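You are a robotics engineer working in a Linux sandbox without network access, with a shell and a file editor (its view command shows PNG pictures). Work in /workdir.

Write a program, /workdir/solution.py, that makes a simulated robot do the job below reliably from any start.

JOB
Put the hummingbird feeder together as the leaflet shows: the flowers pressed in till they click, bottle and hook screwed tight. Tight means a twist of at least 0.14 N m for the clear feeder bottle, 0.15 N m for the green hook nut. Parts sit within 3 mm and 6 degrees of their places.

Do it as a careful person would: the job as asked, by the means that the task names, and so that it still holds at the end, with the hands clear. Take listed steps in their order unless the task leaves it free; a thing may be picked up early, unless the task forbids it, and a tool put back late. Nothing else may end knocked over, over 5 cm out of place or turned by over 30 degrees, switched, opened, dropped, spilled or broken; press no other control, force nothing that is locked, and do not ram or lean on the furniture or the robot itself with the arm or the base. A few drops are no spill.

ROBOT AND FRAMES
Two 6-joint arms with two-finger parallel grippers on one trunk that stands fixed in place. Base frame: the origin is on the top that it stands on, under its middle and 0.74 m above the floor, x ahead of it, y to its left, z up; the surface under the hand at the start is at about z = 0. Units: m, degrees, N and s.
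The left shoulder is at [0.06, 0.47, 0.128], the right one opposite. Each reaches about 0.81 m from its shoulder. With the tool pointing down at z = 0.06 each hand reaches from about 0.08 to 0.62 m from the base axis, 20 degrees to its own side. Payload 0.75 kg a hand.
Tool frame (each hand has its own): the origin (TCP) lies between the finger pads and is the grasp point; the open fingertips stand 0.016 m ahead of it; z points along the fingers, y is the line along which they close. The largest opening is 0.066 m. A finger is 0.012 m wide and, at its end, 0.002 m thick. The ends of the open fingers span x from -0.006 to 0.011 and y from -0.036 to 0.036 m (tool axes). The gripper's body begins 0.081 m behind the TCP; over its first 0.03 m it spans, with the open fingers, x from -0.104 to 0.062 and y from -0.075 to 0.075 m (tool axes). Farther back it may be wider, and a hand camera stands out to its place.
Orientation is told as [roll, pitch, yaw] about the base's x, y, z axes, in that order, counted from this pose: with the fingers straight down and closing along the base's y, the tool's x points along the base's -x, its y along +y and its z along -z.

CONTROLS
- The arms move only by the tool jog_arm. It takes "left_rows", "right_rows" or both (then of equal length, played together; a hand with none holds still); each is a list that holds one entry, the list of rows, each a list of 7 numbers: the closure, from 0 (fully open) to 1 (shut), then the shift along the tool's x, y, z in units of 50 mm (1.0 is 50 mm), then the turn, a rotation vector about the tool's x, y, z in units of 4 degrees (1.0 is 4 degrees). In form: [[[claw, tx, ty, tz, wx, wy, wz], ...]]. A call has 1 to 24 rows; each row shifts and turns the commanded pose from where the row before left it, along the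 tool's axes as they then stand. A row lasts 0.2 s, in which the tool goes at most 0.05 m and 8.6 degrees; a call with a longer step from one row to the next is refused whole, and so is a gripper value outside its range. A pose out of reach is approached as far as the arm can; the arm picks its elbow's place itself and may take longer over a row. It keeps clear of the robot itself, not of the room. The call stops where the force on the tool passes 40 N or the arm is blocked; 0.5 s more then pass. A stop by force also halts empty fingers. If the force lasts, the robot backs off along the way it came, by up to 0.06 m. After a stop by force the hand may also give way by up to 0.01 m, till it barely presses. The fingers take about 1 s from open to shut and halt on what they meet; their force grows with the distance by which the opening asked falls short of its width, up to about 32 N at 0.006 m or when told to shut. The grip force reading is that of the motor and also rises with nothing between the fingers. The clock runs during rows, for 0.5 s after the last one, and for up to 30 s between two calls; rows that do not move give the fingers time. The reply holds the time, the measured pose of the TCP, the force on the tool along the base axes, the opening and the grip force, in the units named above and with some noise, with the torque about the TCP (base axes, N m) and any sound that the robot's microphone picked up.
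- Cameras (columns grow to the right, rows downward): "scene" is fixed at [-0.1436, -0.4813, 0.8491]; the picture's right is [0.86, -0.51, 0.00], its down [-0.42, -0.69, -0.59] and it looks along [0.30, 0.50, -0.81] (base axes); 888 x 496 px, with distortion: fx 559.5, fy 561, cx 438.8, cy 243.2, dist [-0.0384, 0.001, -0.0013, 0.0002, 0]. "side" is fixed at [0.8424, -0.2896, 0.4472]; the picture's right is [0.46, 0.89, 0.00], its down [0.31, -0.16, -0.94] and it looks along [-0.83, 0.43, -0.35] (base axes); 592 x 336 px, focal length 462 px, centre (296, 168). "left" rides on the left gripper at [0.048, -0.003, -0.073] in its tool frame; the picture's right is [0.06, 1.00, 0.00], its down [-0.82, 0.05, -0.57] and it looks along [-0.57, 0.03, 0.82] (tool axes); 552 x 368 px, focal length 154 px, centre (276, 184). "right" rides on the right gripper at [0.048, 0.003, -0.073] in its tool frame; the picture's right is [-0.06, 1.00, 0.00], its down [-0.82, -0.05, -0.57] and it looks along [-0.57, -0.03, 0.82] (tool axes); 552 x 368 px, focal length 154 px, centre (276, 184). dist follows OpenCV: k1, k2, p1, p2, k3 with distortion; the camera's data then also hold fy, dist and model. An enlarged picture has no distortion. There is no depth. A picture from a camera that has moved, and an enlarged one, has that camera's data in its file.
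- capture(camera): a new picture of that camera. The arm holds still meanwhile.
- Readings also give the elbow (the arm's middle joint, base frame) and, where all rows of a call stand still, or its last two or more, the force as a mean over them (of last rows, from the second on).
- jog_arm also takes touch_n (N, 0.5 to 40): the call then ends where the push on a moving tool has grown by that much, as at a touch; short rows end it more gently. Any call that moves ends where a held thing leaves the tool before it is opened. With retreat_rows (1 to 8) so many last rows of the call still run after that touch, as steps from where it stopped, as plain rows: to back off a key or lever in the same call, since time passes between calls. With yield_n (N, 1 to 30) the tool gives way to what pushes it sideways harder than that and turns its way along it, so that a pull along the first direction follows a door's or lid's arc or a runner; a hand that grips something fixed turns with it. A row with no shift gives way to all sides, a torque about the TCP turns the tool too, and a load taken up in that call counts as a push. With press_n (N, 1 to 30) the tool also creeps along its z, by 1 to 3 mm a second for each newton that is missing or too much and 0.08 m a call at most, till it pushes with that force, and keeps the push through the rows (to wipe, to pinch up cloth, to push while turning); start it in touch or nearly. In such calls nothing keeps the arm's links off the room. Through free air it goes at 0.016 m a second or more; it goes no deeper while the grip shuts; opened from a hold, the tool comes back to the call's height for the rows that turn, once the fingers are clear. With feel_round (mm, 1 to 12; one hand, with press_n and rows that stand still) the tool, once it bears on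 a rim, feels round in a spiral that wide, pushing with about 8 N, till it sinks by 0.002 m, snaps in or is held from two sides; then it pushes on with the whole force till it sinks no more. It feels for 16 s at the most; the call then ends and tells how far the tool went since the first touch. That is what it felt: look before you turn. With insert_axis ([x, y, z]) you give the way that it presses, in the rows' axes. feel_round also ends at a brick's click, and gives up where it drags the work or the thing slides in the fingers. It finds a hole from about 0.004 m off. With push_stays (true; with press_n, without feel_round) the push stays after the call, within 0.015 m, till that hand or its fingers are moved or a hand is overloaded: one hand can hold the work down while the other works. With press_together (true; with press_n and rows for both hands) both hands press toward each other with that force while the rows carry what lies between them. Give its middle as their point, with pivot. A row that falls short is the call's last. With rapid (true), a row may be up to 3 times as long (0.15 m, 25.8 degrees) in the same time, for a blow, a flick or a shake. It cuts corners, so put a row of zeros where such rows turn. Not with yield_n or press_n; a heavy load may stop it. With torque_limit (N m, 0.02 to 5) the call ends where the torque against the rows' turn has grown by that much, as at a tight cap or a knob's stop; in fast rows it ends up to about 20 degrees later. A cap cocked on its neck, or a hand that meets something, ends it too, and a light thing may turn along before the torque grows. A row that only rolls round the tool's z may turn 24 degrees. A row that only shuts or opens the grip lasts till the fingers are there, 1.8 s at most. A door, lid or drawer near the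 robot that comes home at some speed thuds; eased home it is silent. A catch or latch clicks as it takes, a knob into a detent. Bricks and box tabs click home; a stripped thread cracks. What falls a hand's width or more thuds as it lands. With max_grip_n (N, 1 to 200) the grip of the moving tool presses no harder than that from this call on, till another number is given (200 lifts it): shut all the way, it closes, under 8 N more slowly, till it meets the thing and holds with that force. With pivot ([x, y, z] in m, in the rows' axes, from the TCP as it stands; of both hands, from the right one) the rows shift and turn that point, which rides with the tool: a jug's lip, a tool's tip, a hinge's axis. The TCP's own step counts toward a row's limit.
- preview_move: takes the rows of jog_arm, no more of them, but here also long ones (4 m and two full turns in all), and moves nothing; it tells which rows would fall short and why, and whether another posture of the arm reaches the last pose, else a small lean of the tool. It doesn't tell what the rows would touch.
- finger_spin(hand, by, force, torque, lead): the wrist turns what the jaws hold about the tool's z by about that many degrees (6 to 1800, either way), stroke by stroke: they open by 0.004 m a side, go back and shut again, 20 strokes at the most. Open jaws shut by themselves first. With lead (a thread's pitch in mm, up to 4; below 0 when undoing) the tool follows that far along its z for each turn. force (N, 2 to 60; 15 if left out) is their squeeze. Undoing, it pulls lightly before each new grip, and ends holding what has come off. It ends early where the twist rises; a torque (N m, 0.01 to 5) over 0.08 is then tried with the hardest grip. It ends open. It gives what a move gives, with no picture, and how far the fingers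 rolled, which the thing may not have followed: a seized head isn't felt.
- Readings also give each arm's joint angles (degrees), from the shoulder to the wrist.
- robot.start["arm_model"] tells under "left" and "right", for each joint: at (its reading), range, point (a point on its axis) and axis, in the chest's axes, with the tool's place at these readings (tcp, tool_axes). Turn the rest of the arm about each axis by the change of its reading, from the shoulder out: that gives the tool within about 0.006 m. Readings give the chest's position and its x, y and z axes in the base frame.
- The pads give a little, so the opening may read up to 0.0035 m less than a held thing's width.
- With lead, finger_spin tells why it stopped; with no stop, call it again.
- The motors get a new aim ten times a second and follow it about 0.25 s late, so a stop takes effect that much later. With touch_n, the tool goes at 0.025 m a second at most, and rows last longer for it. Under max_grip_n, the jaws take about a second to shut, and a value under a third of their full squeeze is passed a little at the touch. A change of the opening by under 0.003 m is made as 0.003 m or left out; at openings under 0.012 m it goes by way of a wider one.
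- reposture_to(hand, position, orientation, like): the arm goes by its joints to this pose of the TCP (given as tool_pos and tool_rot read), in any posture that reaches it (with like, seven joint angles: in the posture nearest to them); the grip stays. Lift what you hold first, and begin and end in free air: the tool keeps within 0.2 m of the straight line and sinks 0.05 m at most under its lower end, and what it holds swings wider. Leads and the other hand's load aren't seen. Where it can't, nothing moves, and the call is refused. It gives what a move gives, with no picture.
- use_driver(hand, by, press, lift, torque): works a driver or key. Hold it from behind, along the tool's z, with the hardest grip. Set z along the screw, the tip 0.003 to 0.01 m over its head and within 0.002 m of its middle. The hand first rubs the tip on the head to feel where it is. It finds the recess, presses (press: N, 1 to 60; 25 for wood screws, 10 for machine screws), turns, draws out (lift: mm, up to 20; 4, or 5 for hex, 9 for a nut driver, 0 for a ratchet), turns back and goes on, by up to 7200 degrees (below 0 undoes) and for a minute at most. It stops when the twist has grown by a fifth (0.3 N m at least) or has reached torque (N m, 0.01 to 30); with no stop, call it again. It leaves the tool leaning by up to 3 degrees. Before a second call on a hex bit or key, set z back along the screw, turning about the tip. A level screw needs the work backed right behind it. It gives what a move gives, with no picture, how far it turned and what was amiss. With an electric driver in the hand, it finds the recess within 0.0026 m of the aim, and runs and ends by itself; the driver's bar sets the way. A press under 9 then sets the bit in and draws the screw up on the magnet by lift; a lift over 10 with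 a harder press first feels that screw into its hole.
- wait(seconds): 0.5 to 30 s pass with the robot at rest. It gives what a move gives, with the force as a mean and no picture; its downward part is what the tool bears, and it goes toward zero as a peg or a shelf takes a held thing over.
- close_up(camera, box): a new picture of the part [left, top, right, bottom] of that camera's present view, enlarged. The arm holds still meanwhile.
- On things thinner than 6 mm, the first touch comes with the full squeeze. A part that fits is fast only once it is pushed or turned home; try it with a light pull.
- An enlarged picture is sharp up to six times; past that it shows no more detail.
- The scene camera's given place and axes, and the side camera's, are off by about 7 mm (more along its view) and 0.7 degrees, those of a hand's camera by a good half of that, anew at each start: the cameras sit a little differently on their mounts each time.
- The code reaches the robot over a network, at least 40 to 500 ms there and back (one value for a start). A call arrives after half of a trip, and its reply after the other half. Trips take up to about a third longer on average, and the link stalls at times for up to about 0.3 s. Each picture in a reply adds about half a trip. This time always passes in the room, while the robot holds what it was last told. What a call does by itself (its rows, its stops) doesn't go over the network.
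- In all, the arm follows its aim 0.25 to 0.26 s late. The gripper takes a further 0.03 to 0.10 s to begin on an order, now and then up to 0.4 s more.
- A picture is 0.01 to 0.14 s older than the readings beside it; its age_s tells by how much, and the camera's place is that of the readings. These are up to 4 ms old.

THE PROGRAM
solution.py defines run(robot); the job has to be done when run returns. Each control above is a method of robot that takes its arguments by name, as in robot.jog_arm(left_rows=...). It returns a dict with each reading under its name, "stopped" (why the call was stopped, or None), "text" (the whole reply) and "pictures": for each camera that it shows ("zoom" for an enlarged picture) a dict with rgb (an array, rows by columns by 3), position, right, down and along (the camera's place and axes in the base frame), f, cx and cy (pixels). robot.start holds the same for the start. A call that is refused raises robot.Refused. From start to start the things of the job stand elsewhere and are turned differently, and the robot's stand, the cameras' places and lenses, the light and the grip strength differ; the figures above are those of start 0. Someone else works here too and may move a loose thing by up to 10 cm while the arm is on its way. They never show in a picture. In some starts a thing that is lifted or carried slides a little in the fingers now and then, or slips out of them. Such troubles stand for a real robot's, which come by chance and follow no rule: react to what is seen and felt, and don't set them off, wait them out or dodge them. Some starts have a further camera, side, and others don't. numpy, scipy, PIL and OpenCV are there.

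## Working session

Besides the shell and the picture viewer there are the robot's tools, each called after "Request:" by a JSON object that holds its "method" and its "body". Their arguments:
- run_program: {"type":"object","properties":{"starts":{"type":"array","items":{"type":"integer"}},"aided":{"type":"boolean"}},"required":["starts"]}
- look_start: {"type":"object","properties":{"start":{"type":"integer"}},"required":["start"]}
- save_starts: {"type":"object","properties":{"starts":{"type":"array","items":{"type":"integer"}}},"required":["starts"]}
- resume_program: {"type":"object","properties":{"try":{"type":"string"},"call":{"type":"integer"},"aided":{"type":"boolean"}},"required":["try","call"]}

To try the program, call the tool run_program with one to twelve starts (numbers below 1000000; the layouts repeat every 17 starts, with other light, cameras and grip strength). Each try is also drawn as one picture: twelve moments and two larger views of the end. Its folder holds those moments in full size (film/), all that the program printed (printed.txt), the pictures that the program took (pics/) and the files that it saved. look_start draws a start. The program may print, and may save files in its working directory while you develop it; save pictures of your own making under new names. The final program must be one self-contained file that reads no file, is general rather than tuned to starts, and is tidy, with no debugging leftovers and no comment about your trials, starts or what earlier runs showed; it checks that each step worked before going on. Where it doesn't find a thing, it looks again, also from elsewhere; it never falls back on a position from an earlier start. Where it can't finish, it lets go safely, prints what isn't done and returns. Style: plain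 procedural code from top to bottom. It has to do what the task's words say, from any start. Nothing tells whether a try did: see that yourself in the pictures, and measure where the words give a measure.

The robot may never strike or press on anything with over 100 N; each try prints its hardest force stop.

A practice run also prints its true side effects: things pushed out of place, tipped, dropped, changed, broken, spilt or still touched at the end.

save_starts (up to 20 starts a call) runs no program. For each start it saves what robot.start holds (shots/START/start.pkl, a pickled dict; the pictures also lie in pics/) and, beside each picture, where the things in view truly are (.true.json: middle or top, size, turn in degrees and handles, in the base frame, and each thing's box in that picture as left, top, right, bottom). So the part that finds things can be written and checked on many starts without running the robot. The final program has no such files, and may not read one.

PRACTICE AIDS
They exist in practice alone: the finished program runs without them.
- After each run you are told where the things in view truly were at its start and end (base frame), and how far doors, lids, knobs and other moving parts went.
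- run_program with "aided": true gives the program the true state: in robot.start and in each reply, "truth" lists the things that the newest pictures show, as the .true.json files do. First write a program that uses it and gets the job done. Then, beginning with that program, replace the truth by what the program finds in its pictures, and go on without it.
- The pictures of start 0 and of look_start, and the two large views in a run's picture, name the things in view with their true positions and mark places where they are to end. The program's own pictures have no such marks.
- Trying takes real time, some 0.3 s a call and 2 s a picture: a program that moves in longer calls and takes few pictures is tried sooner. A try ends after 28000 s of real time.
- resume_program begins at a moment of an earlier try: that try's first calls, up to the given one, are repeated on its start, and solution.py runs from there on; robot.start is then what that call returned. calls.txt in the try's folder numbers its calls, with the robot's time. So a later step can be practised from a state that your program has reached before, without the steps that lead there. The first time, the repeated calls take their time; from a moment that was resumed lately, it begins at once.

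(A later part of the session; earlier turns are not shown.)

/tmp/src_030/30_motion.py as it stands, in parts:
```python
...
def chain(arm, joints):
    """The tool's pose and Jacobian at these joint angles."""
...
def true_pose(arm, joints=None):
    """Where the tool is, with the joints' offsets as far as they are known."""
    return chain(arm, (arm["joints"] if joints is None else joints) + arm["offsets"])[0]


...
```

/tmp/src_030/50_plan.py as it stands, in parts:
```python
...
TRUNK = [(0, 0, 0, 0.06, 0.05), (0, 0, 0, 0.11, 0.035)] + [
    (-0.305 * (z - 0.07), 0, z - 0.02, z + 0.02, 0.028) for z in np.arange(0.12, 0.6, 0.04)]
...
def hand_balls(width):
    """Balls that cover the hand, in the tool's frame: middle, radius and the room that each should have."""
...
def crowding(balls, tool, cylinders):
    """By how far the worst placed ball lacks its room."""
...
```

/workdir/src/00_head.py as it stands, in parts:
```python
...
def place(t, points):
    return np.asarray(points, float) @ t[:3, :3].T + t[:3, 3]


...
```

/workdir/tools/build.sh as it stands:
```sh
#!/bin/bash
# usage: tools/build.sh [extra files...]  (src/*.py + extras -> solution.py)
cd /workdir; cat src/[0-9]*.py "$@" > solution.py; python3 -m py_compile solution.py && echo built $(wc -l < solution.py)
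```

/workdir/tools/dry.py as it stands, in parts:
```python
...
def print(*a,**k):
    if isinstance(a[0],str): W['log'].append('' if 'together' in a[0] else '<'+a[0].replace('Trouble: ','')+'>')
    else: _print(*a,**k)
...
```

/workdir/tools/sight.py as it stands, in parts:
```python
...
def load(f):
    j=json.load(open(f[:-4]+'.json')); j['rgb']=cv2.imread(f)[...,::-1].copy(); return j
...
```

Request:
{"method": "run_program", "body": {"starts": [102,103,104,105,106,107,108,109,110,111,112,113]}}

```text
start 102: the program ran to its end; ended at 796 s after 555 calls; force stops 0; side effects: none; picture: runs/031_start102/film.png
truly, at the start (base frame, m): red feeder dish middle [0.17, 0.014, 0.02], turned -99.0 degrees; green perch ring middle [0.043, 0.22, 0.006], turned -77.0 degrees; red feeder roof middle [0.229, 0.209, 0.017], turned -92.0 degrees; yellow feeder flower middle [0.016, -0.122, 0.019], turned -85.0 degrees; yellow feeder flower middle [0.021, -0.182, 0.019], turned -85.0 degrees; yellow feeder flower middle [0.075, -0.117, 0.019], turned -85.0 degrees; yellow feeder flower middle [0.08, -0.177, 0.019], turned -85.0 degrees; clear feeder bottle middle [0.057, -0.248, 0.086], turned -85.0 degrees; green hook nut middle [0.15, -0.093, 0.026], turned -113.0 degrees; leaflet middle [0.449, 0.256, 0.133], turned -80.0 degrees; drying board middle [0.051, -0.183, 0.009], turned -85.0 degrees
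truly, at the end (base frame, m): red feeder dish middle [0.17, 0.019, 0.02], turned -99.0 degrees; green perch ring middle [0.17, 0.019, 0.012], turned -100.0 degrees; red feeder roof middle [0.17, 0.02, 0.159], turned -103.0 degrees; yellow feeder flower middle [0.147, 0.05, 0.036], turned -96.0 degrees; yellow feeder flower middle [0.201, 0.041, 0.036], turned -97.0 degrees; yellow feeder flower middle [0.193, -0.013, 0.036], turned -80.0 degrees; yellow feeder flower middle [0.138, -0.005, 0.036], turned -82.0 degrees; clear feeder bottle middle [0.17, 0.019, 0.108], turned -88.0 degrees; green hook nut middle [0.169, 0.019, 0.202], turned 30.0 degrees; leaflet middle [0.449, 0.256, 0.133], turned -80.0 degrees; drying board middle [0.051, -0.184, 0.009], turned -86.0 degrees
Trouble: the nut was not found.
The feeder is put together.

start 103: the program ran to its end; ended at 700 s after 459 calls; force stops 0; side effects: none; picture: runs/031_start103/film.png
truly, at the start (base frame, m): red feeder dish middle [0.168, -0.068, 0.02], turned -108.0 degrees; green perch ring middle [0.031, 0.204, 0.006], turned -67.0 degrees; red feeder roof middle [0.225, 0.152, 0.017], turned -92.0 degrees; yellow feeder flower middle [0.076, -0.194, 0.019], turned -93.0 degrees; yellow feeder flower middle [0.072, -0.254, 0.019], turned -93.0 degrees; yellow feeder flower middle [0.135, -0.197, 0.019], turned -93.0 degrees; yellow feeder flower middle [0.132, -0.257, 0.019], turned -93.0 degrees; clear feeder bottle middle [0.098, -0.324, 0.086], turned -93.0 degrees; green hook nut middle [0.271, -0.21, 0.026], turned -69.0 degrees; leaflet middle [0.413, 0.161, 0.133], turned -86.0 degrees; drying board middle [0.102, -0.259, 0.009], turned -93.0 degrees
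truly, at the end (base frame, m): red feeder dish middle [0.167, -0.069, 0.02], turned -117.0 degrees; green perch ring middle [0.168, -0.069, 0.012], turned -27.0 degrees; red feeder roof middle [0.167, -0.07, 0.159], turned -98.0 degrees; yellow feeder flower middle [0.179, -0.107, 0.036], turned -113.0 degrees; yellow feeder flower middle [0.204, -0.058, 0.036], turned -126.0 degrees; yellow feeder flower middle [0.131, -0.082, 0.036], turned -54.0 degrees; yellow feeder flower middle [0.155, -0.033, 0.036], turned -100.0 degrees; clear feeder bottle middle [0.167, -0.069, 0.108], turned -118.0 degrees; green hook nut middle [0.167, -0.069, 0.202], turned -6.0 degrees; leaflet middle [0.413, 0.161, 0.133], turned -86.0 degrees; drying board middle [0.103, -0.261, 0.009], turned -94.0 degrees
The feeder is put together.

start 104: the program ran to its end; ended at 870 s after 553 calls; force stops 0; side effects: none; picture: runs/031_start104/film.png
truly, at the start (base frame, m): red feeder dish middle [0.147, 0.049, 0.02], turned -66.0 degrees; green perch ring middle [0.046, 0.259, 0.006], turned -74.0 degrees; red feeder roof middle [0.239, 0.283, 0.017], turned -106.0 degrees; yellow feeder flower middle [0.005, -0.187, 0.019], turned -89.0 degrees; yellow feeder flower middle [0.005, -0.247, 0.019], turned -89.0 degrees; yellow feeder flower middle [0.065, -0.186, 0.019], turned -89.0 degrees; yellow feeder flower middle [0.065, -0.246, 0.019], turned -89.0 degrees; clear feeder bottle middle [0.036, -0.316, 0.086], turned -89.0 degrees; green hook nut middle [0.133, -0.066, 0.026], turned -118.0 degrees; leaflet middle [0.455, 0.188, 0.133], turned -85.0 degrees; drying board middle [0.035, -0.251, 0.009], turned -89.0 degrees
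truly, at the end (base frame, m): red feeder dish middle [0.131, 0.004, 0.02], turned -73.0 degrees; green perch ring middle [0.131, 0.004, 0.012], turned -72.0 degrees; red feeder roof middle [0.131, 0.003, 0.159], turned -156.0 degrees; yellow feeder flower middle [0.096, 0.021, 0.036], turned -99.0 degrees; yellow feeder flower middle [0.149, 0.038, 0.036], turned -146.0 degrees; yellow feeder flower middle [0.113, -0.032, 0.036], turned -115.0 degrees; yellow feeder flower middle [0.165, -0.015, 0.036], turned -100.0 degrees; clear feeder bottle middle [0.131, 0.004, 0.108], turned -110.0 degrees; green hook nut middle [0.131, 0.003, 0.202], turned 44.0 degrees; leaflet middle [0.455, 0.188, 0.133], turned -85.0 degrees; drying board middle [0.036, -0.253, 0.009], turned -89.0 degrees
The feeder is put together.

start 105: the program ran to its end; ended at 848 s after 625 calls; force stops 0; side effects: none; picture: runs/031_start105/film.png
truly, at the start (base frame, m): red feeder dish middle [0.161, 0.043, 0.02], turned -57.0 degrees; green perch ring middle [0.073, 0.274, 0.006], turned -90.0 degrees; red feeder roof middle [0.266, 0.251, 0.017], turned -89.0 degrees; yellow feeder flower middle [0.008, -0.168, 0.019], turned -84.0 degrees; yellow feeder flower middle [0.014, -0.228, 0.019], turned -84.0 degrees; yellow feeder flower middle [0.068, -0.162, 0.019], turned -84.0 degrees; yellow feeder flower middle [0.074, -0.222, 0.019], turned -84.0 degrees; clear feeder bottle middle [0.051, -0.293, 0.086], turned -84.0 degrees; green hook nut middle [0.196, -0.111, 0.026], turned -83.0 degrees; drying board middle [0.045, -0.229, 0.009], turned -84.0 degrees; leaflet middle [0.471, 0.346, 0.133], turned -86.0 degrees
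truly, at the end (base frame, m): red feeder dish middle [0.151, 0.012, 0.02], turned -67.0 degrees; green perch ring middle [0.151, 0.012, 0.012], turned -68.0 degrees; red feeder roof middle [0.151, 0.012, 0.159], turned -105.0 degrees; yellow feeder flower middle [0.114, 0.026, 0.036], turned -110.0 degrees; yellow feeder flower middle [0.166, 0.048, 0.036], turned 17.0 degrees; yellow feeder flower middle [0.136, -0.025, 0.036], turned -123.0 degrees; yellow feeder flower middle [0.187, -0.003, 0.036], turned -79.0 degrees; clear feeder bottle middle [0.151, 0.012, 0.108], turned -130.0 degrees; green hook nut middle [0.151, 0.012, 0.202], turned 74.0 degrees; leaflet middle [0.471, 0.346, 0.133], turned -86.0 degrees; drying board middle [0.042, -0.234, 0.009], turned -82.0 degrees
The feeder is put together.

start 106: the program ran to its end; ended at 890 s after 548 calls; force stops 0; side effects: none; picture: runs/031_start106/film.png
truly, at the start (base frame, m): red feeder dish middle [0.154, 0.058, 0.02], turned -67.0 degrees; green perch ring middle [0.066, 0.266, 0.006], turned -82.0 degrees; red feeder roof middle [0.25, 0.218, 0.017], turned -97.0 degrees; yellow feeder flower middle [0.017, -0.204, 0.019], turned -65.0 degrees; yellow feeder flower middle [0.042, -0.258, 0.019], turned -65.0 degrees; yellow feeder flower middle [0.071, -0.178, 0.019], turned -65.0 degrees; yellow feeder flower middle [0.097, -0.232, 0.019], turned -65.0 degrees; clear feeder bottle middle [0.099, -0.308, 0.086], turned -65.0 degrees; green hook nut middle [0.074, -0.107, 0.026], turned -109.0 degrees; leaflet middle [0.48, 0.265, 0.133], turned -84.0 degrees; drying board middle [0.071, -0.249, 0.009], turned -65.0 degrees
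truly, at the end (base frame, m): red feeder dish middle [0.153, 0.018, 0.02], turned -80.0 degrees; green perch ring middle [0.153, 0.019, 0.012], turned -80.0 degrees; red feeder roof middle [0.153, 0.018, 0.159], turned -121.0 degrees; yellow feeder flower middle [0.121, 0.039, 0.036], turned -77.0 degrees; yellow feeder flower middle [0.174, 0.049, 0.036], turned -138.0 degrees; yellow feeder flower middle [0.185, -0.005, 0.036], turned -106.0 degrees; yellow feeder flower middle [0.131, -0.015, 0.036], turned -63.0 degrees; clear feeder bottle middle [0.153, 0.018, 0.108], turned -34.0 degrees; green hook nut middle [0.153, 0.018, 0.202], turned 66.0 degrees; leaflet middle [0.48, 0.265, 0.133], turned -84.0 degrees; drying board middle [0.071, -0.252, 0.009], turned -66.0 degrees
Trouble: the left arm was stopped on its way.
The feeder is put together.

start 107: the program ran to its end; ended at 880 s after 502 calls; force stops 0; side effects: none; picture: runs/031_start107/film.png
truly, at the start (base frame, m): red feeder dish middle [0.154, 0.009, 0.02], turned -93.0 degrees; green perch ring middle [0.023, 0.268, 0.006], turned -70.0 degrees; red feeder roof middle [0.224, 0.245, 0.017], turned -94.0 degrees; yellow feeder flower middle [0.074, -0.207, 0.019], turned -87.0 degrees; yellow feeder flower middle [0.077, -0.267, 0.019], turned -87.0 degrees; yellow feeder flower middle [0.134, -0.204, 0.019], turned -87.0 degrees; yellow feeder flower middle [0.137, -0.264, 0.019], turned -87.0 degrees; clear feeder bottle middle [0.111, -0.334, 0.086], turned -87.0 degrees; green hook nut middle [0.287, -0.027, 0.026], turned -115.0 degrees; leaflet middle [0.44, 0.179, 0.133], turned -95.0 degrees; drying board middle [0.107, -0.27, 0.009], turned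 -87.0 degrees
truly, at the end (base frame, m): red feeder dish middle [0.154, 0.007, 0.02], turned -99.0 degrees; green perch ring middle [0.154, 0.007, 0.012], turned -99.0 degrees; red feeder roof middle [0.154, 0.007, 0.159], turned -105.0 degrees; yellow feeder flower middle [0.176, -0.025, 0.036], turned -110.0 degrees; yellow feeder flower middle [0.185, 0.03, 0.036], turned -97.0 degrees; yellow feeder flower middle [0.122, -0.016, 0.036], turned -81.0 degrees; yellow feeder flower middle [0.13, 0.038, 0.036], turned -126.0 degrees; clear feeder bottle middle [0.154, 0.007, 0.108], turned -122.0 degrees; green hook nut middle [0.154, 0.008, 0.202], turned -93.0 degrees; leaflet middle [0.44, 0.179, 0.133], turned -95.0 degrees; drying board middle [0.107, -0.268, 0.009], turned -87.0 degrees
The feeder is put together.

start 108: the program ran to its end; ended at 810 s after 571 calls; force stops 0; side effects: none; picture: runs/031_start108/film.png
truly, at the start (base frame, m): red feeder dish middle [0.148, 0.104, 0.02], turned 94.0 degrees; green perch ring middle [0.206, -0.135, 0.006], turned 110.0 degrees; red feeder roof middle [0.024, -0.123, 0.017], turned 90.0 degrees; yellow feeder flower middle [0.195, 0.227, 0.019], turned 64.0 degrees; yellow feeder flower middle [0.221, 0.281, 0.019], turned 64.0 degrees; yellow feeder flower middle [0.141, 0.254, 0.019], turned 64.0 degrees; yellow feeder flower middle [0.168, 0.308, 0.019], turned 64.0 degrees; clear feeder bottle middle [0.225, 0.356, 0.086], turned 64.0 degrees; green hook nut middle [0.066, 0.219, 0.026], turned 77.0 degrees; drying board middle [0.196, 0.298, 0.009], turned 64.0 degrees
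truly, at the end (base frame, m): red feeder dish middle [0.141, 0.105, 0.02], turned 93.0 degrees; green perch ring middle [0.141, 0.105, 0.012], turned -87.0 degrees; red feeder roof middle [0.142, 0.105, 0.159], turned 84.0 degrees; yellow feeder flower middle [0.112, 0.131, 0.036], turned 175.0 degrees; yellow feeder flower middle [0.168, 0.135, 0.036], turned 49.0 degrees; yellow feeder flower middle [0.171, 0.08, 0.036], turned 60.0 degrees; yellow feeder flower middle [0.115, 0.077, 0.036], turned 134.0 degrees; clear feeder bottle middle [0.141, 0.105, 0.108], turned 24.0 degrees; green hook nut middle [0.141, 0.105, 0.202], turned -79.0 degrees; drying board middle [0.216, 0.312, 0.009], turned 78.0 degrees
The feeder is put together.

start 109: the program ran to its end; ended at 781 s after 485 calls; force stops 0; side effects: none; picture: runs/031_start109/film.png
truly, at the start (base frame, m): red feeder dish middle [0.145, 0.016, 0.02], turned -103.0 degrees; green perch ring middle [0.039, 0.25, 0.006], turned -67.0 degrees; red feeder roof middle [0.225, 0.282, 0.017], turned -91.0 degrees; yellow feeder flower middle [0.016, -0.136, 0.019], turned -83.0 degrees; yellow feeder flower middle [0.023, -0.196, 0.019], turned -83.0 degrees; yellow feeder flower middle [0.075, -0.129, 0.019], turned -83.0 degrees; yellow feeder flower middle [0.083, -0.188, 0.019], turned -83.0 degrees; clear feeder bottle middle [0.061, -0.261, 0.086], turned -83.0 degrees; green hook nut middle [0.207, -0.096, 0.026], turned -121.0 degrees; leaflet middle [0.429, 0.174, 0.133], turned -98.0 degrees; drying board middle [0.053, -0.196, 0.009], turned -83.0 degrees
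truly, at the end (base frame, m): red feeder dish middle [0.146, 0.014, 0.02], turned -112.0 degrees; green perch ring middle [0.147, 0.015, 0.012], turned 157.0 degrees; red feeder roof middle [0.146, 0.014, 0.159], turned -114.0 degrees; yellow feeder flower middle [0.109, -0.001, 0.036], turned -169.0 degrees; yellow feeder flower middle [0.161, -0.022, 0.036], turned -109.0 degrees; yellow feeder flower middle [0.131, 0.049, 0.036], turned -95.0 degrees; yellow feeder flower middle [0.181, 0.029, 0.036], turned -125.0 degrees; clear feeder bottle middle [0.146, 0.014, 0.108], turned -93.0 degrees; green hook nut middle [0.146, 0.014, 0.202], turned 44.0 degrees; leaflet middle [0.429, 0.174, 0.133], turned -98.0 degrees; drying board middle [0.052, -0.199, 0.009], turned -83.0 degrees
Trouble: the ring is no longer where it stood.
The feeder is put together.

start 110: the program ran to its end; ended at 915 s after 613 calls; force stops 0; side effects: none; picture: runs/031_start110/film.png
truly, at the start (base frame, m): red feeder dish middle [0.152, 0.039, 0.02], turned -108.0 degrees; green perch ring middle [0.05, 0.264, 0.006], turned -74.0 degrees; red feeder roof middle [0.235, 0.242, 0.017], turned -95.0 degrees; yellow feeder flower middle [0.007, -0.142, 0.019], turned -64.0 degrees; yellow feeder flower middle [0.033, -0.196, 0.019], turned -64.0 degrees; yellow feeder flower middle [0.061, -0.116, 0.019], turned -64.0 degrees; yellow feeder flower middle [0.087, -0.17, 0.019], turned -64.0 degrees; clear feeder bottle middle [0.09, -0.245, 0.086], turned -64.0 degrees; green hook nut middle [0.27, -0.08, 0.026], turned -110.0 degrees; leaflet middle [0.433, 0.296, 0.133], turned -91.0 degrees; drying board middle [0.062, -0.187, 0.009], turned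 -64.0 degrees
truly, at the end (base frame, m): red feeder dish middle [0.136, 0.025, 0.02], turned -123.0 degrees; green perch ring middle [0.136, 0.026, 0.012], turned -33.0 degrees; red feeder roof middle [0.136, 0.025, 0.159], turned -128.0 degrees; yellow feeder flower middle [0.144, -0.014, 0.036], turned -76.0 degrees; yellow feeder flower middle [0.097, 0.016, 0.036], turned -105.0 degrees; yellow feeder flower middle [0.174, 0.032, 0.036], turned -93.0 degrees; yellow feeder flower middle [0.128, 0.062, 0.036], turned -75.0 degrees; clear feeder bottle middle [0.136, 0.025, 0.108], turned -66.0 degrees; green hook nut middle [0.136, 0.025, 0.202], turned -134.0 degrees; leaflet middle [0.433, 0.296, 0.133], turned -91.0 degrees; drying board middle [0.063, -0.188, 0.009], turned -64.0 degrees
Trouble: the ring is no longer where it stood.
The feeder is put together.

start 111: the program ran to its end; ended at 1008 s after 544 calls; force stops 1, the hardest at 64 N; side effects: none; picture: runs/031_start111/film.png
truly, at the start (base frame, m): red feeder dish middle [0.142, 0.041, 0.02], turned -97.0 degrees; green perch ring middle [0.027, 0.248, 0.006], turned -72.0 degrees; red feeder roof middle [0.241, 0.213, 0.017], turned -104.0 degrees; yellow feeder flower middle [0.02, -0.097, 0.019], turned -94.0 degrees; yellow feeder flower middle [0.015, -0.157, 0.019], turned -94.0 degrees; yellow feeder flower middle [0.08, -0.101, 0.019], turned -94.0 degrees; yellow feeder flower middle [0.075, -0.161, 0.019], turned -94.0 degrees; clear feeder bottle middle [0.04, -0.228, 0.086], turned -94.0 degrees; green hook nut middle [0.22, -0.141, 0.026], turned -67.0 degrees; leaflet middle [0.492, 0.186, 0.133], turned -92.0 degrees; drying board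 middle [0.045, -0.163, 0.009], turned -94.0 degrees
truly, at the end (base frame, m): red feeder dish middle [0.15, 0.013, 0.02], turned -90.0 degrees; green perch ring middle [0.15, 0.013, 0.012], turned -90.0 degrees; red feeder roof middle [0.151, 0.012, 0.159], turned -102.0 degrees; yellow feeder flower middle [0.123, 0.04, 0.036], turned -14.0 degrees; yellow feeder flower middle [0.122, -0.015, 0.036], turned -149.0 degrees; yellow feeder flower middle [0.178, 0.039, 0.036], turned -102.0 degrees; yellow feeder flower middle [0.178, -0.016, 0.036], turned -102.0 degrees; clear feeder bottle middle [0.15, 0.013, 0.108], turned -96.0 degrees; green hook nut middle [0.15, 0.012, 0.202], turned 85.0 degrees; leaflet middle [0.492, 0.186, 0.133], turned -92.0 degrees; drying board middle [0.046, -0.166, 0.009], turned -94.0 degrees
Trouble: the right arm was stopped on its way.
The feeder is put together.

start 112: the program ran to its end; ended at 872 s after 565 calls; force stops 0; side effects: none; picture: runs/031_start112/film.png
truly, at the start (base frame, m): red feeder dish middle [0.154, 0.029, 0.02], turned -83.0 degrees; green perch ring middle [0.035, 0.25, 0.006], turned -74.0 degrees; red feeder roof middle [0.222, 0.225, 0.017], turned -91.0 degrees; yellow feeder flower middle [0.054, -0.115, 0.019], turned -94.0 degrees; yellow feeder flower middle [0.05, -0.175, 0.019], turned -94.0 degrees; yellow feeder flower middle [0.114, -0.12, 0.019], turned -94.0 degrees; yellow feeder flower middle [0.11, -0.179, 0.019], turned -94.0 degrees; clear feeder bottle middle [0.075, -0.246, 0.086], turned -94.0 degrees; green hook nut middle [0.182, -0.076, 0.026], turned -88.0 degrees; leaflet middle [0.451, 0.199, 0.133], turned -79.0 degrees; drying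 board middle [0.08, -0.182, 0.009], turned -94.0 degrees
truly, at the end (base frame, m): red feeder dish middle [0.157, 0.029, 0.02], turned -89.0 degrees; green perch ring middle [0.158, 0.029, 0.012], turned -88.0 degrees; red feeder roof middle [0.157, 0.028, 0.159], turned -91.0 degrees; yellow feeder flower middle [0.129, 0.055, 0.036], turned -113.0 degrees; yellow feeder flower middle [0.185, 0.057, 0.036], turned 5.0 degrees; yellow feeder flower middle [0.13, 0.0, 0.036], turned -101.0 degrees; yellow feeder flower middle [0.185, 0.001, 0.036], turned -116.0 degrees; clear feeder bottle middle [0.157, 0.029, 0.108], turned -140.0 degrees; green hook nut middle [0.157, 0.028, 0.202], turned 67.0 degrees; leaflet middle [0.451, 0.199, 0.133], turned -79.0 degrees; drying board middle [0.079, -0.182, 0.009], turned -94.0 degrees
The feeder is put together.

start 113: the program ran to its end; ended at 682 s after 479 calls; force stops 0; side effects: none; picture: runs/031_start113/film.png
truly, at the start (base frame, m): red feeder dish middle [0.182, 0.001, 0.02], turned -102.0 degrees; green perch ring middle [0.032, 0.196, 0.006], turned -66.0 degrees; red feeder roof middle [0.22, 0.19, 0.017], turned -90.0 degrees; yellow feeder flower middle [0.036, -0.123, 0.019], turned -85.0 degrees; yellow feeder flower middle [0.041, -0.183, 0.019], turned -85.0 degrees; yellow feeder flower middle [0.096, -0.118, 0.019], turned -85.0 degrees; yellow feeder flower middle [0.101, -0.178, 0.019], turned -85.0 degrees; clear feeder bottle middle [0.077, -0.249, 0.086], turned -85.0 degrees; green hook nut middle [0.275, -0.144, 0.026], turned -120.0 degrees; leaflet middle [0.431, 0.064, 0.133], turned -83.0 degrees; drying board middle [0.071, -0.184, 0.009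], turned -85.0 degrees
truly, at the end (base frame, m): red feeder dish middle [0.175, 0.006, 0.02], turned -113.0 degrees; green perch ring middle [0.175, 0.006, 0.012], turned -23.0 degrees; red feeder roof middle [0.175, 0.006, 0.159], turned -131.0 degrees; yellow feeder flower middle [0.21, 0.019, 0.036], turned -125.0 degrees; yellow feeder flower middle [0.16, 0.041, 0.036], turned -96.0 degrees; yellow feeder flower middle [0.189, -0.031, 0.036], turned -94.0 degrees; yellow feeder flower middle [0.138, -0.01, 0.036], turned -95.0 degrees; clear feeder bottle middle [0.175, 0.006, 0.108], turned -101.0 degrees; green hook nut middle [0.175, 0.006, 0.202], turned -117.0 degrees; drying board middle [0.072, -0.187, 0.009], turned -86.0 degrees; leaflet middle [0.431, 0.064, 0.133], turned -83.0 degrees
The feeder is put together.
```

```bash
cd /workdir; ls runs/031_start111 | head -20; head -c 600 runs/031_start111/calls.txt; echo; grep -n -i 'stop\|block' runs/031_start111/calls.txt | grep -v torque | cut -c1-250 | head; grep -n -i 'stop\|block' runs/031_start106/calls.txt | grep -v torque | cut -c1-250 | head
```

```text
calls.txt
film
film.png
pics
printed.txt
solution.py
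1 1.6 s jog_arm
2 4.1 s jog_arm
3 4.5 s capture
4 5.1 s close_up
5 6.7 s jog_arm
6 12.5 s jog_arm
7 13.6 s jog_arm
8 14.0 s capture
9 14.7 s close_up
10 15.6 s capture
11 16.2 s capture
12 25.9 s jog_arm
13 27.1 s jog_arm
14 27.5 s capture
15 28.2 s close_up
16 31.5 s jog_arm
17 31.9 s capture
18 32.6 s close_up
19 38.0 s jog_arm
20 38.5 s capture
21 39.1 s close_up
22 44.0 s jog_arm
23 47.7 s jog_arm
24 48.2 s capture
25 48.9 s close_up
26 50.9 s jog_arm
27 53.3 s jog_arm
28 53.7 s close_up
29 55.8 s jog_arm
30 57.4 s jog_arm
31 57.9 s close_up
32 60.2 s jog_arm
33 60.6 s close_up
34 62.4 s j
```

View /workdir/runs/031_start111/film.png

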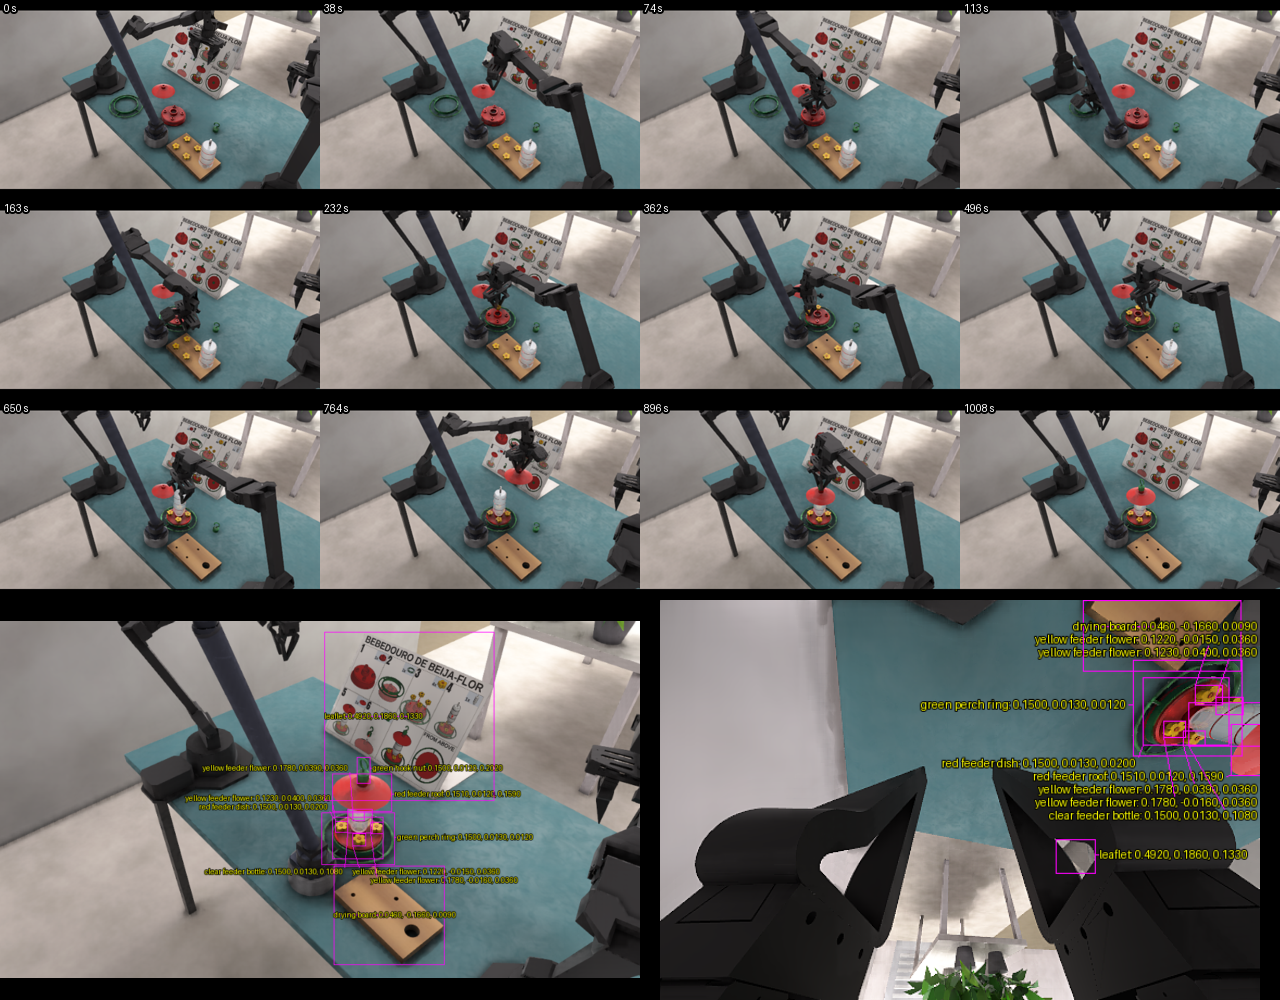

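```bash
cd /workdir && tools/build.sh tools/debug.py
```

```text
built 2116
```

Request:
{"method": "run_program", "body": {"starts": [111,106,108,102], "aided": true}}

```text
start 111: the program ran to its end; ended at 1036 s after 571 calls; force stops 1, the hardest at 50 N; side effects: none; picture: runs/032_start111/film.png
truly, at the start (base frame, m): red feeder dish middle [0.142, 0.041, 0.02], turned -97.0 degrees; green perch ring middle [0.027, 0.248, 0.006], turned -72.0 degrees; red feeder roof middle [0.241, 0.213, 0.017], turned -104.0 degrees; yellow feeder flower middle [0.02, -0.097, 0.019], turned -94.0 degrees; yellow feeder flower middle [0.015, -0.157, 0.019], turned -94.0 degrees; yellow feeder flower middle [0.08, -0.101, 0.019], turned -94.0 degrees; yellow feeder flower middle [0.075, -0.161, 0.019], turned -94.0 degrees; clear feeder bottle middle [0.04, -0.228, 0.086], turned -94.0 degrees; green hook nut middle [0.22, -0.141, 0.026], turned -67.0 degrees; leaflet middle [0.492, 0.186, 0.133], turned -92.0 degrees; drying board middle [0.045, -0.163, 0.009], turned -94.0 degrees
truly, at the end (base frame, m): red feeder dish middle [0.141, 0.018, 0.02], turned -94.0 degrees; green perch ring middle [0.142, 0.019, 0.012], turned -95.0 degrees; red feeder roof middle [0.141, 0.019, 0.159], turned -128.0 degrees; yellow feeder flower middle [0.116, 0.047, 0.036], turned -78.0 degrees; yellow feeder flower middle [0.111, -0.007, 0.036], turned -152.0 degrees; yellow feeder flower middle [0.171, 0.043, 0.036], turned -107.0 degrees; yellow feeder flower middle [0.166, -0.012, 0.036], turned -107.0 degrees; clear feeder bottle middle [0.141, 0.018, 0.108], turned -101.0 degrees; green hook nut middle [0.141, 0.018, 0.202], turned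 81.0 degrees; leaflet middle [0.492, 0.186, 0.133], turned -92.0 degrees; drying board middle [0.046, -0.166, 0.009], turned -94.0 degrees
Trouble: the right arm was stopped on its way.
The feeder is put together.
calls 571 views 140 clock 1036.0

start 106: the program ran to its end; ended at 827 s after 509 calls; force stops 0; side effects: none; picture: runs/032_start106/film.png
truly, at the start (base frame, m): red feeder dish middle [0.154, 0.058, 0.02], turned -67.0 degrees; green perch ring middle [0.066, 0.266, 0.006], turned -82.0 degrees; red feeder roof middle [0.25, 0.218, 0.017], turned -97.0 degrees; yellow feeder flower middle [0.017, -0.204, 0.019], turned -65.0 degrees; yellow feeder flower middle [0.042, -0.258, 0.019], turned -65.0 degrees; yellow feeder flower middle [0.071, -0.178, 0.019], turned -65.0 degrees; yellow feeder flower middle [0.097, -0.232, 0.019], turned -65.0 degrees; clear feeder bottle middle [0.099, -0.308, 0.086], turned -65.0 degrees; green hook nut middle [0.074, -0.107, 0.026], turned -109.0 degrees; leaflet middle [0.48, 0.265, 0.133], turned -84.0 degrees; drying board middle [0.071, -0.249, 0.009], turned -65.0 degrees
truly, at the end (base frame, m): red feeder dish middle [0.141, 0.007, 0.02], turned -66.0 degrees; green perch ring middle [0.141, 0.007, 0.012], turned 24.0 degrees; red feeder roof middle [0.14, 0.007, 0.159], turned -115.0 degrees; yellow feeder flower middle [0.104, 0.021, 0.036], turned -80.0 degrees; yellow feeder flower middle [0.156, 0.043, 0.036], turned -34.0 degrees; yellow feeder flower middle [0.177, -0.008, 0.036], turned -93.0 degrees; yellow feeder flower middle [0.127, -0.03, 0.036], turned -65.0 degrees; clear feeder bottle middle [0.141, 0.007, 0.108], turned -42.0 degrees; green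 hook nut middle [0.141, 0.007, 0.202], turned 46.0 degrees; leaflet middle [0.48, 0.265, 0.133], turned -84.0 degrees; drying board middle [0.073, -0.25, 0.009], turned -65.0 degrees
The feeder is put together.
calls 509 views 130 clock 826.5

start 108: the program ran to its end; ended at 848 s after 590 calls; force stops 0; side effects: none; picture: runs/032_start108/film.png
truly, at the start (base frame, m): red feeder dish middle [0.148, 0.104, 0.02], turned 94.0 degrees; green perch ring middle [0.206, -0.135, 0.006], turned 110.0 degrees; red feeder roof middle [0.024, -0.123, 0.017], turned 90.0 degrees; yellow feeder flower middle [0.195, 0.227, 0.019], turned 64.0 degrees; yellow feeder flower middle [0.221, 0.281, 0.019], turned 64.0 degrees; yellow feeder flower middle [0.141, 0.254, 0.019], turned 64.0 degrees; yellow feeder flower middle [0.168, 0.308, 0.019], turned 64.0 degrees; clear feeder bottle middle [0.225, 0.356, 0.086], turned 64.0 degrees; green hook nut middle [0.066, 0.219, 0.026], turned 77.0 degrees; drying board middle [0.196, 0.298, 0.009], turned 64.0 degrees
truly, at the end (base frame, m): red feeder dish middle [0.146, 0.106, 0.02], turned 87.0 degrees; green perch ring middle [0.146, 0.106, 0.012], turned -88.0 degrees; red feeder roof middle [0.146, 0.106, 0.159], turned 14.0 degrees; yellow feeder flower middle [0.175, 0.133, 0.036], turned 44.0 degrees; yellow feeder flower middle [0.12, 0.136, 0.036], turned 25.0 degrees; yellow feeder flower middle [0.172, 0.078, 0.036], turned 53.0 degrees; yellow feeder flower middle [0.117, 0.081, 0.036], turned 39.0 degrees; clear feeder bottle middle [0.146, 0.106, 0.108], turned 15.0 degrees; green hook nut middle [0.146, 0.106, 0.202], turned 67.0 degrees; drying board middle [0.195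, 0.297, 0.009], turned 64.0 degrees
Trouble: the right arm fell short of its goal.
The feeder is put together.
calls 590 views 148 clock 847.6

start 102: the program ran to its end; ended at 730 s after 509 calls; force stops 0; side effects: none; picture: runs/032_start102/film.png
truly, at the start (base frame, m): red feeder dish middle [0.17, 0.014, 0.02], turned -99.0 degrees; green perch ring middle [0.043, 0.22, 0.006], turned -77.0 degrees; red feeder roof middle [0.229, 0.209, 0.017], turned -92.0 degrees; yellow feeder flower middle [0.016, -0.122, 0.019], turned -85.0 degrees; yellow feeder flower middle [0.021, -0.182, 0.019], turned -85.0 degrees; yellow feeder flower middle [0.075, -0.117, 0.019], turned -85.0 degrees; yellow feeder flower middle [0.08, -0.177, 0.019], turned -85.0 degrees; clear feeder bottle middle [0.057, -0.248, 0.086], turned -85.0 degrees; green hook nut middle [0.15, -0.093, 0.026], turned -113.0 degrees; leaflet middle [0.449, 0.256, 0.133], turned -80.0 degrees; drying board middle [0.051, -0.183, 0.009], turned -85.0 degrees
truly, at the end (base frame, m): red feeder dish middle [0.171, 0.017, 0.02], turned -102.0 degrees; green perch ring middle [0.171, 0.018, 0.012], turned -102.0 degrees; red feeder roof middle [0.171, 0.017, 0.159], turned -108.0 degrees; yellow feeder flower middle [0.149, 0.05, 0.036], turned -130.0 degrees; yellow feeder flower middle [0.203, 0.038, 0.036], turned -131.0 degrees; yellow feeder flower middle [0.138, -0.005, 0.036], turned -99.0 degrees; yellow feeder flower middle [0.191, -0.016, 0.036], turned -129.0 degrees; clear feeder bottle middle [0.171, 0.017, 0.108], turned -98.0 degrees; green hook nut middle [0.171, 0.017, 0.202], turned 24.0 degrees; leaflet middle [0.449, 0.256, 0.133],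 turned -80.0 degrees; drying board middle [0.051, -0.18, 0.009], turned -84.0 degrees
The feeder is put together.
calls 509 views 128 clock 730.4
```

```bash
cd /workdir && n=$(grep -n 'TROUBLE' runs/032_start111/log.txt | head -1 | cut -d: -f1); sed -n "$((n-22)),$((n+8))p" runs/032_start111/log.txt | sed 's/  */ /g' | cut -c1-330; echo; n=$(grep -n 'TROUBLE' runs/032_start108/log.txt | head -1 | cut -d: -f1); sed -n "$((n-8)),$((n+5))p" runs/032_start108/log.txt | sed 's/  */ /g' | cut -c1-260
```

```text
[148 249s] v43 fit dish 0.92 moved [ 0. 0. -0.1] [-0. 0. -0.] at [153. 11.4 -0.1] tilt 0.1
[148 249s] v43 fit flower 0.88 moved [-0. -0.1 0.3] [-0.8 -0.1 0.1] at [180.7 38.7 27.5] tilt 0.9
[148 249s] INSPECT flower (array([-0. , -0.1, 0.3]), 0.8)
[148 249s] == put_flower 
[148 249s] == find_to_take flower
[148 249s] == find flower
[148 249s] == look_from_above right flower
[151 253s] v45 fit flower 0.96 moved [-0.9 -0.6 -0.7] [-0. -0. -0.5] at [ 30. -103.4 9.3] tilt 0.0
[151 253s] v45 fit flower 0.96 moved [-0.9 -0.6 -0.7] [-0. -0. -0.1] at [ 30. -103.4 9.3] tilt 0.0
[151 253s] == take right flower
[154 258s] v46 fit flower 0.98 moved [-2.2 4.1 0.6] [-0.1 0. 0. ] at [ 27.7 -98.8 10.4] tilt 0.1
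[156 262s] trim True 1 [-1.2 -1.2 0.2] -> [-0.5 0.5 1.1]
[157 262s] v47 fit flower 0.96 moved [0.2 0.1 0.3] [-0. 0. -0.2] at [ 27.9 -98.9 10.4] tilt 0.2
[158 264s] trim True 0 [ 0. -0.2 -1. ] -> [ 0. -0.2 -1. ]
[159 264s] v48 fit flower 0.97 moved [ 0.3 -0.1 -0.2] [-0. -0. -0.] at [ 28.2 -99. 10. ] tilt 0.2
[163 272s] trim True 3 [-0.4 -1.3 0.1] -> [-0. 0. -0.6]
[164 272s] v49 fit flower 0.95 moved [-0.2 -0.1 0.4] [-0.1 0. -0.1] at [ 28. -99.1 10.4] tilt 0.3
[167 277s] TRUTH yellow feeder flower [ 19. -97. 39.] yaw -94.0 tilt 0
[168 277s] v50 fit flower 0.96 moved [-0.7 0.9 -0.1] [0.2 0.1 0.1] at [ 27.6 -98.1 30.4] tilt 0.1
[168 277s] == carry_over right
[169 280s] TRUTH yellow feeder flower [ 61. -24. 81.] yaw -61.0 tilt 3
[169 280s] CALL jog_arm {} stopped: stopped in row 8 (right hand): the force on the tool passed its limit at 50 N (the readings are from after the stop) (hand on the robot's body); the commanded pose is now the measured one F [1.1, -1.1, 3.8] M [0.31, 0.42, 0.38] w 0.0251 | stops so far: 1, the hardest at 50 N / stopped in row 8
[169 280s] !! TROUBLE in carry_over the right arm was stopped on its way
[169 280s] !! TROUBLE in put_flower the right arm was stopped on its way
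[169 280s] == recover 
[169 280s] == get_clear 
[171 284s] TRUTH yellow feeder flower [ 60. -26. 120.] yaw -64.0 tilt 3
[171 284s] == find dish
[172 289s] TRUTH yellow feeder flower [ 272. -405. 260.] yaw -144.0 tilt 2
[172 289s] == look_from_above left dish
[176 294s] v52 fit dish 0.87 moved [1.2 0.3 0.9] [0.3 0.1 0. ] at [149.3 21.8 0.9] tilt 0.3

[384 507s] v111 fit roof 0.87 moved [-0.3 -0. -0.1] [ 0. -0. -3.] at [ 15.8 -119.3 0. ] tilt 0.0
[385 509s] TOUCHED move g [-0.1 -2.2 8.1]
[385 509s] trim False 0 [1.8 2.4 2.5] -> [1.8 2.4 2.5]
[386 510s] sink:ease went 0.3 -0.3 0.4 tilt 0.4 F 0 -1 0 Mz 0.05 | play -0.14 -0.00 0.22 0.38 -0.64 -0.26 | tau -0.00 0.07 -0.35 0.02 -0.15 0.04 w 40.0
[389 514s] TRUTH red feeder roof [ 25. -122. 38.] yaw 90.0 tilt 0
[390 514s] v112 fit roof 0.88 moved [-1.4 -0.3 0.2] [0. 0. 0.] at [ 16.9 -118.8 21.4] tilt 0.1
[391 520s] TRUTH red feeder roof [138. 54. 238.] yaw 87.0 tilt 1
[392 523s] TRUTH red feeder roof [255. 112. 206.] yaw 86.0 tilt 1
[392 523s] !! TROUBLE in put_roof the right arm fell short of its goal
[392 523s] == recover 
[392 523s] == get_clear 
[394 525s] TRUTH red feeder roof [255. 113. 191.] yaw 85.0 tilt 1
[394 525s] == find dish
[395 531s] TRUTH red feeder roof [ 305. -395. 360.] yaw 34.0 tilt 20
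```

```bash
cd /workdir && ls runs/032_start111/ck_* | tr '\n' ' '; cat > /tmp/t10.py <<'EOF'
exec(open('/workdir/tools/dev.py').read())
R='/workdir/runs/032_start111/'
c=pickle.load(open(R+'ck_148.pkl','rb')); arm=c['arms']['right']
F=pickle.load(open(R+'follow.pkl','rb'))
for f in F:
    if 160<=f['call']<=172 and f['hand']=='right':
        for q in (f['q'],f['q']+f['went']):
            t=true_pose(arm,q); r=chain(arm,q)[0]
            b=hand_balls(.025); cy=np.array(TRUNK,float)
            per=[crowding(b[i:i+1]*[1,1,1,1,0]+[0,0,0,0,.1],t,cy)-.1 for i in range(len(b))]; k=int(np.argmax(per))
            print(f['call'],f['by'],'tcp',t[:3,3]*1e3,'x',t[:3,0],'z',t[:3,2],'gap',round(-per[k]*1e3,1),b[k,:4]*1e3,place(t,b[k,:3])*1e3)
print(np.degrees(arm['offsets']), c['at']['dish'][:3,3])
EOF
python3 /tmp/t10.py
```

```text
runs/032_start111/ck_105.pkl runs/032_start111/ck_148.pkl runs/032_start111/ck_176.pkl runs/032_start111/ck_205.pkl runs/032_start111/ck_254.pkl runs/032_start111/ck_296.pkl runs/032_start111/ck_392.pkl runs/032_start111/ck_449.pkl runs/032_start111/ck_49.pkl 160 move tcp [ 29.14 -96.5   40.9 ] x [-0.33 -0.94  0.  ] z [-0. -0. -1.] gap 18.8 [-14.  59. -97.  17.] [-21.92 -63.47 137.79]
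160 move tcp [ 29.86 -94.89  35.76] x [-0.33 -0.94 -0.  ] z [-0.  0. -1.] gap 17.7 [-14.  59. -97.  17.] [-21.04 -62.45 132.93]
161 trim tcp [ 29.86 -94.89  35.76] x [-0.33 -0.94 -0.  ] z [-0.  0. -1.] gap 17.7 [-14.  59. -97.  17.] [-21.04 -62.45 132.93]
161 trim tcp [ 29.84 -95.19  34.77] x [-0.33 -0.94 -0.  ] z [ 0.  0. -1.] gap 17.8 [-14.  59. -97.  17.] [-21.1  -62.54 131.85]
162 trim tcp [ 29.84 -95.19  34.77] x [-0.33 -0.94 -0.  ] z [ 0.  0. -1.] gap 17.8 [-14.  59. -97.  17.] [-21.1  -62.54 131.85]
162 trim tcp [ 29.71 -97.    36.45] x [-0.33 -0.94  0.01] z [-0.   -0.01 -1.  ] gap 18.8 [-14.  59. -97.  17.] [-20.95 -63.52 133.4 ]
163 trim tcp [ 29.71 -97.    36.45] x [-0.33 -0.94  0.01] z [-0.   -0.01 -1.  ] gap 18.8 [-14.  59. -97.  17.] [-20.95 -63.52 133.4 ]
163 trim tcp [ 29.47 -96.2   36.45] x [-0.33 -0.94 -0.  ] z [-0.  0. -1.] gap 18.8 [-14.  59. -97.  17.] [-21.1  -63.49 133.71]
167 move tcp [ 28.97 -96.32  36.73] x [-0.33 -0.94 -0.  ] z [-0.01  0.   -1.  ] gap 19.1 [-14.  59. -97.  17.] [-21.34 -63.79 134.18]
167 move tcp [ 29.35 -95.84  56.62] x [-0.33 -0.94 -0.  ] z [-0.01  0.   -1.  ] gap 18.8 [-14.  59. -97.  17.] [-20.98 -63.43 154.1 ]
171 move tcp [ 70.41 -22.59  97.87] x [ 0.24 -0.97  0.06] z [-0.   -0.06 -1.  ] gap 3.0 [-14.  59. -97.  17.] [  9.96 -17.54 194.86]
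171 move tcp [ 69.38 -23.52 137.43] x [ 0.19 -0.98  0.05] z [ 0.   -0.05 -1.  ] gap 9.6 [-14.  59. -97.  17.] [  8.45 -15.91 233.95]
172 travel tcp [ 69.38 -23.52 137.43] x [ 0.19 -0.98  0.05] z [ 0.   -0.05 -1.  ] gap 9.6 [-14.  59. -97.  17.] [  8.45 -15.91 233.95]
172 travel tcp [ 280.55 -410.11  275.58] x [-0.94 -0.35  0.02] z [-0.03  0.02 -1.  ] gap 100.0 [ 0.5 13.5 15.   1.5] [ 274.92 -397.37  260.97]
[ 0.    0.46 -0.03 -2.58 -0.39  0.17] [ 0.15  0.01 -0.  ]
```

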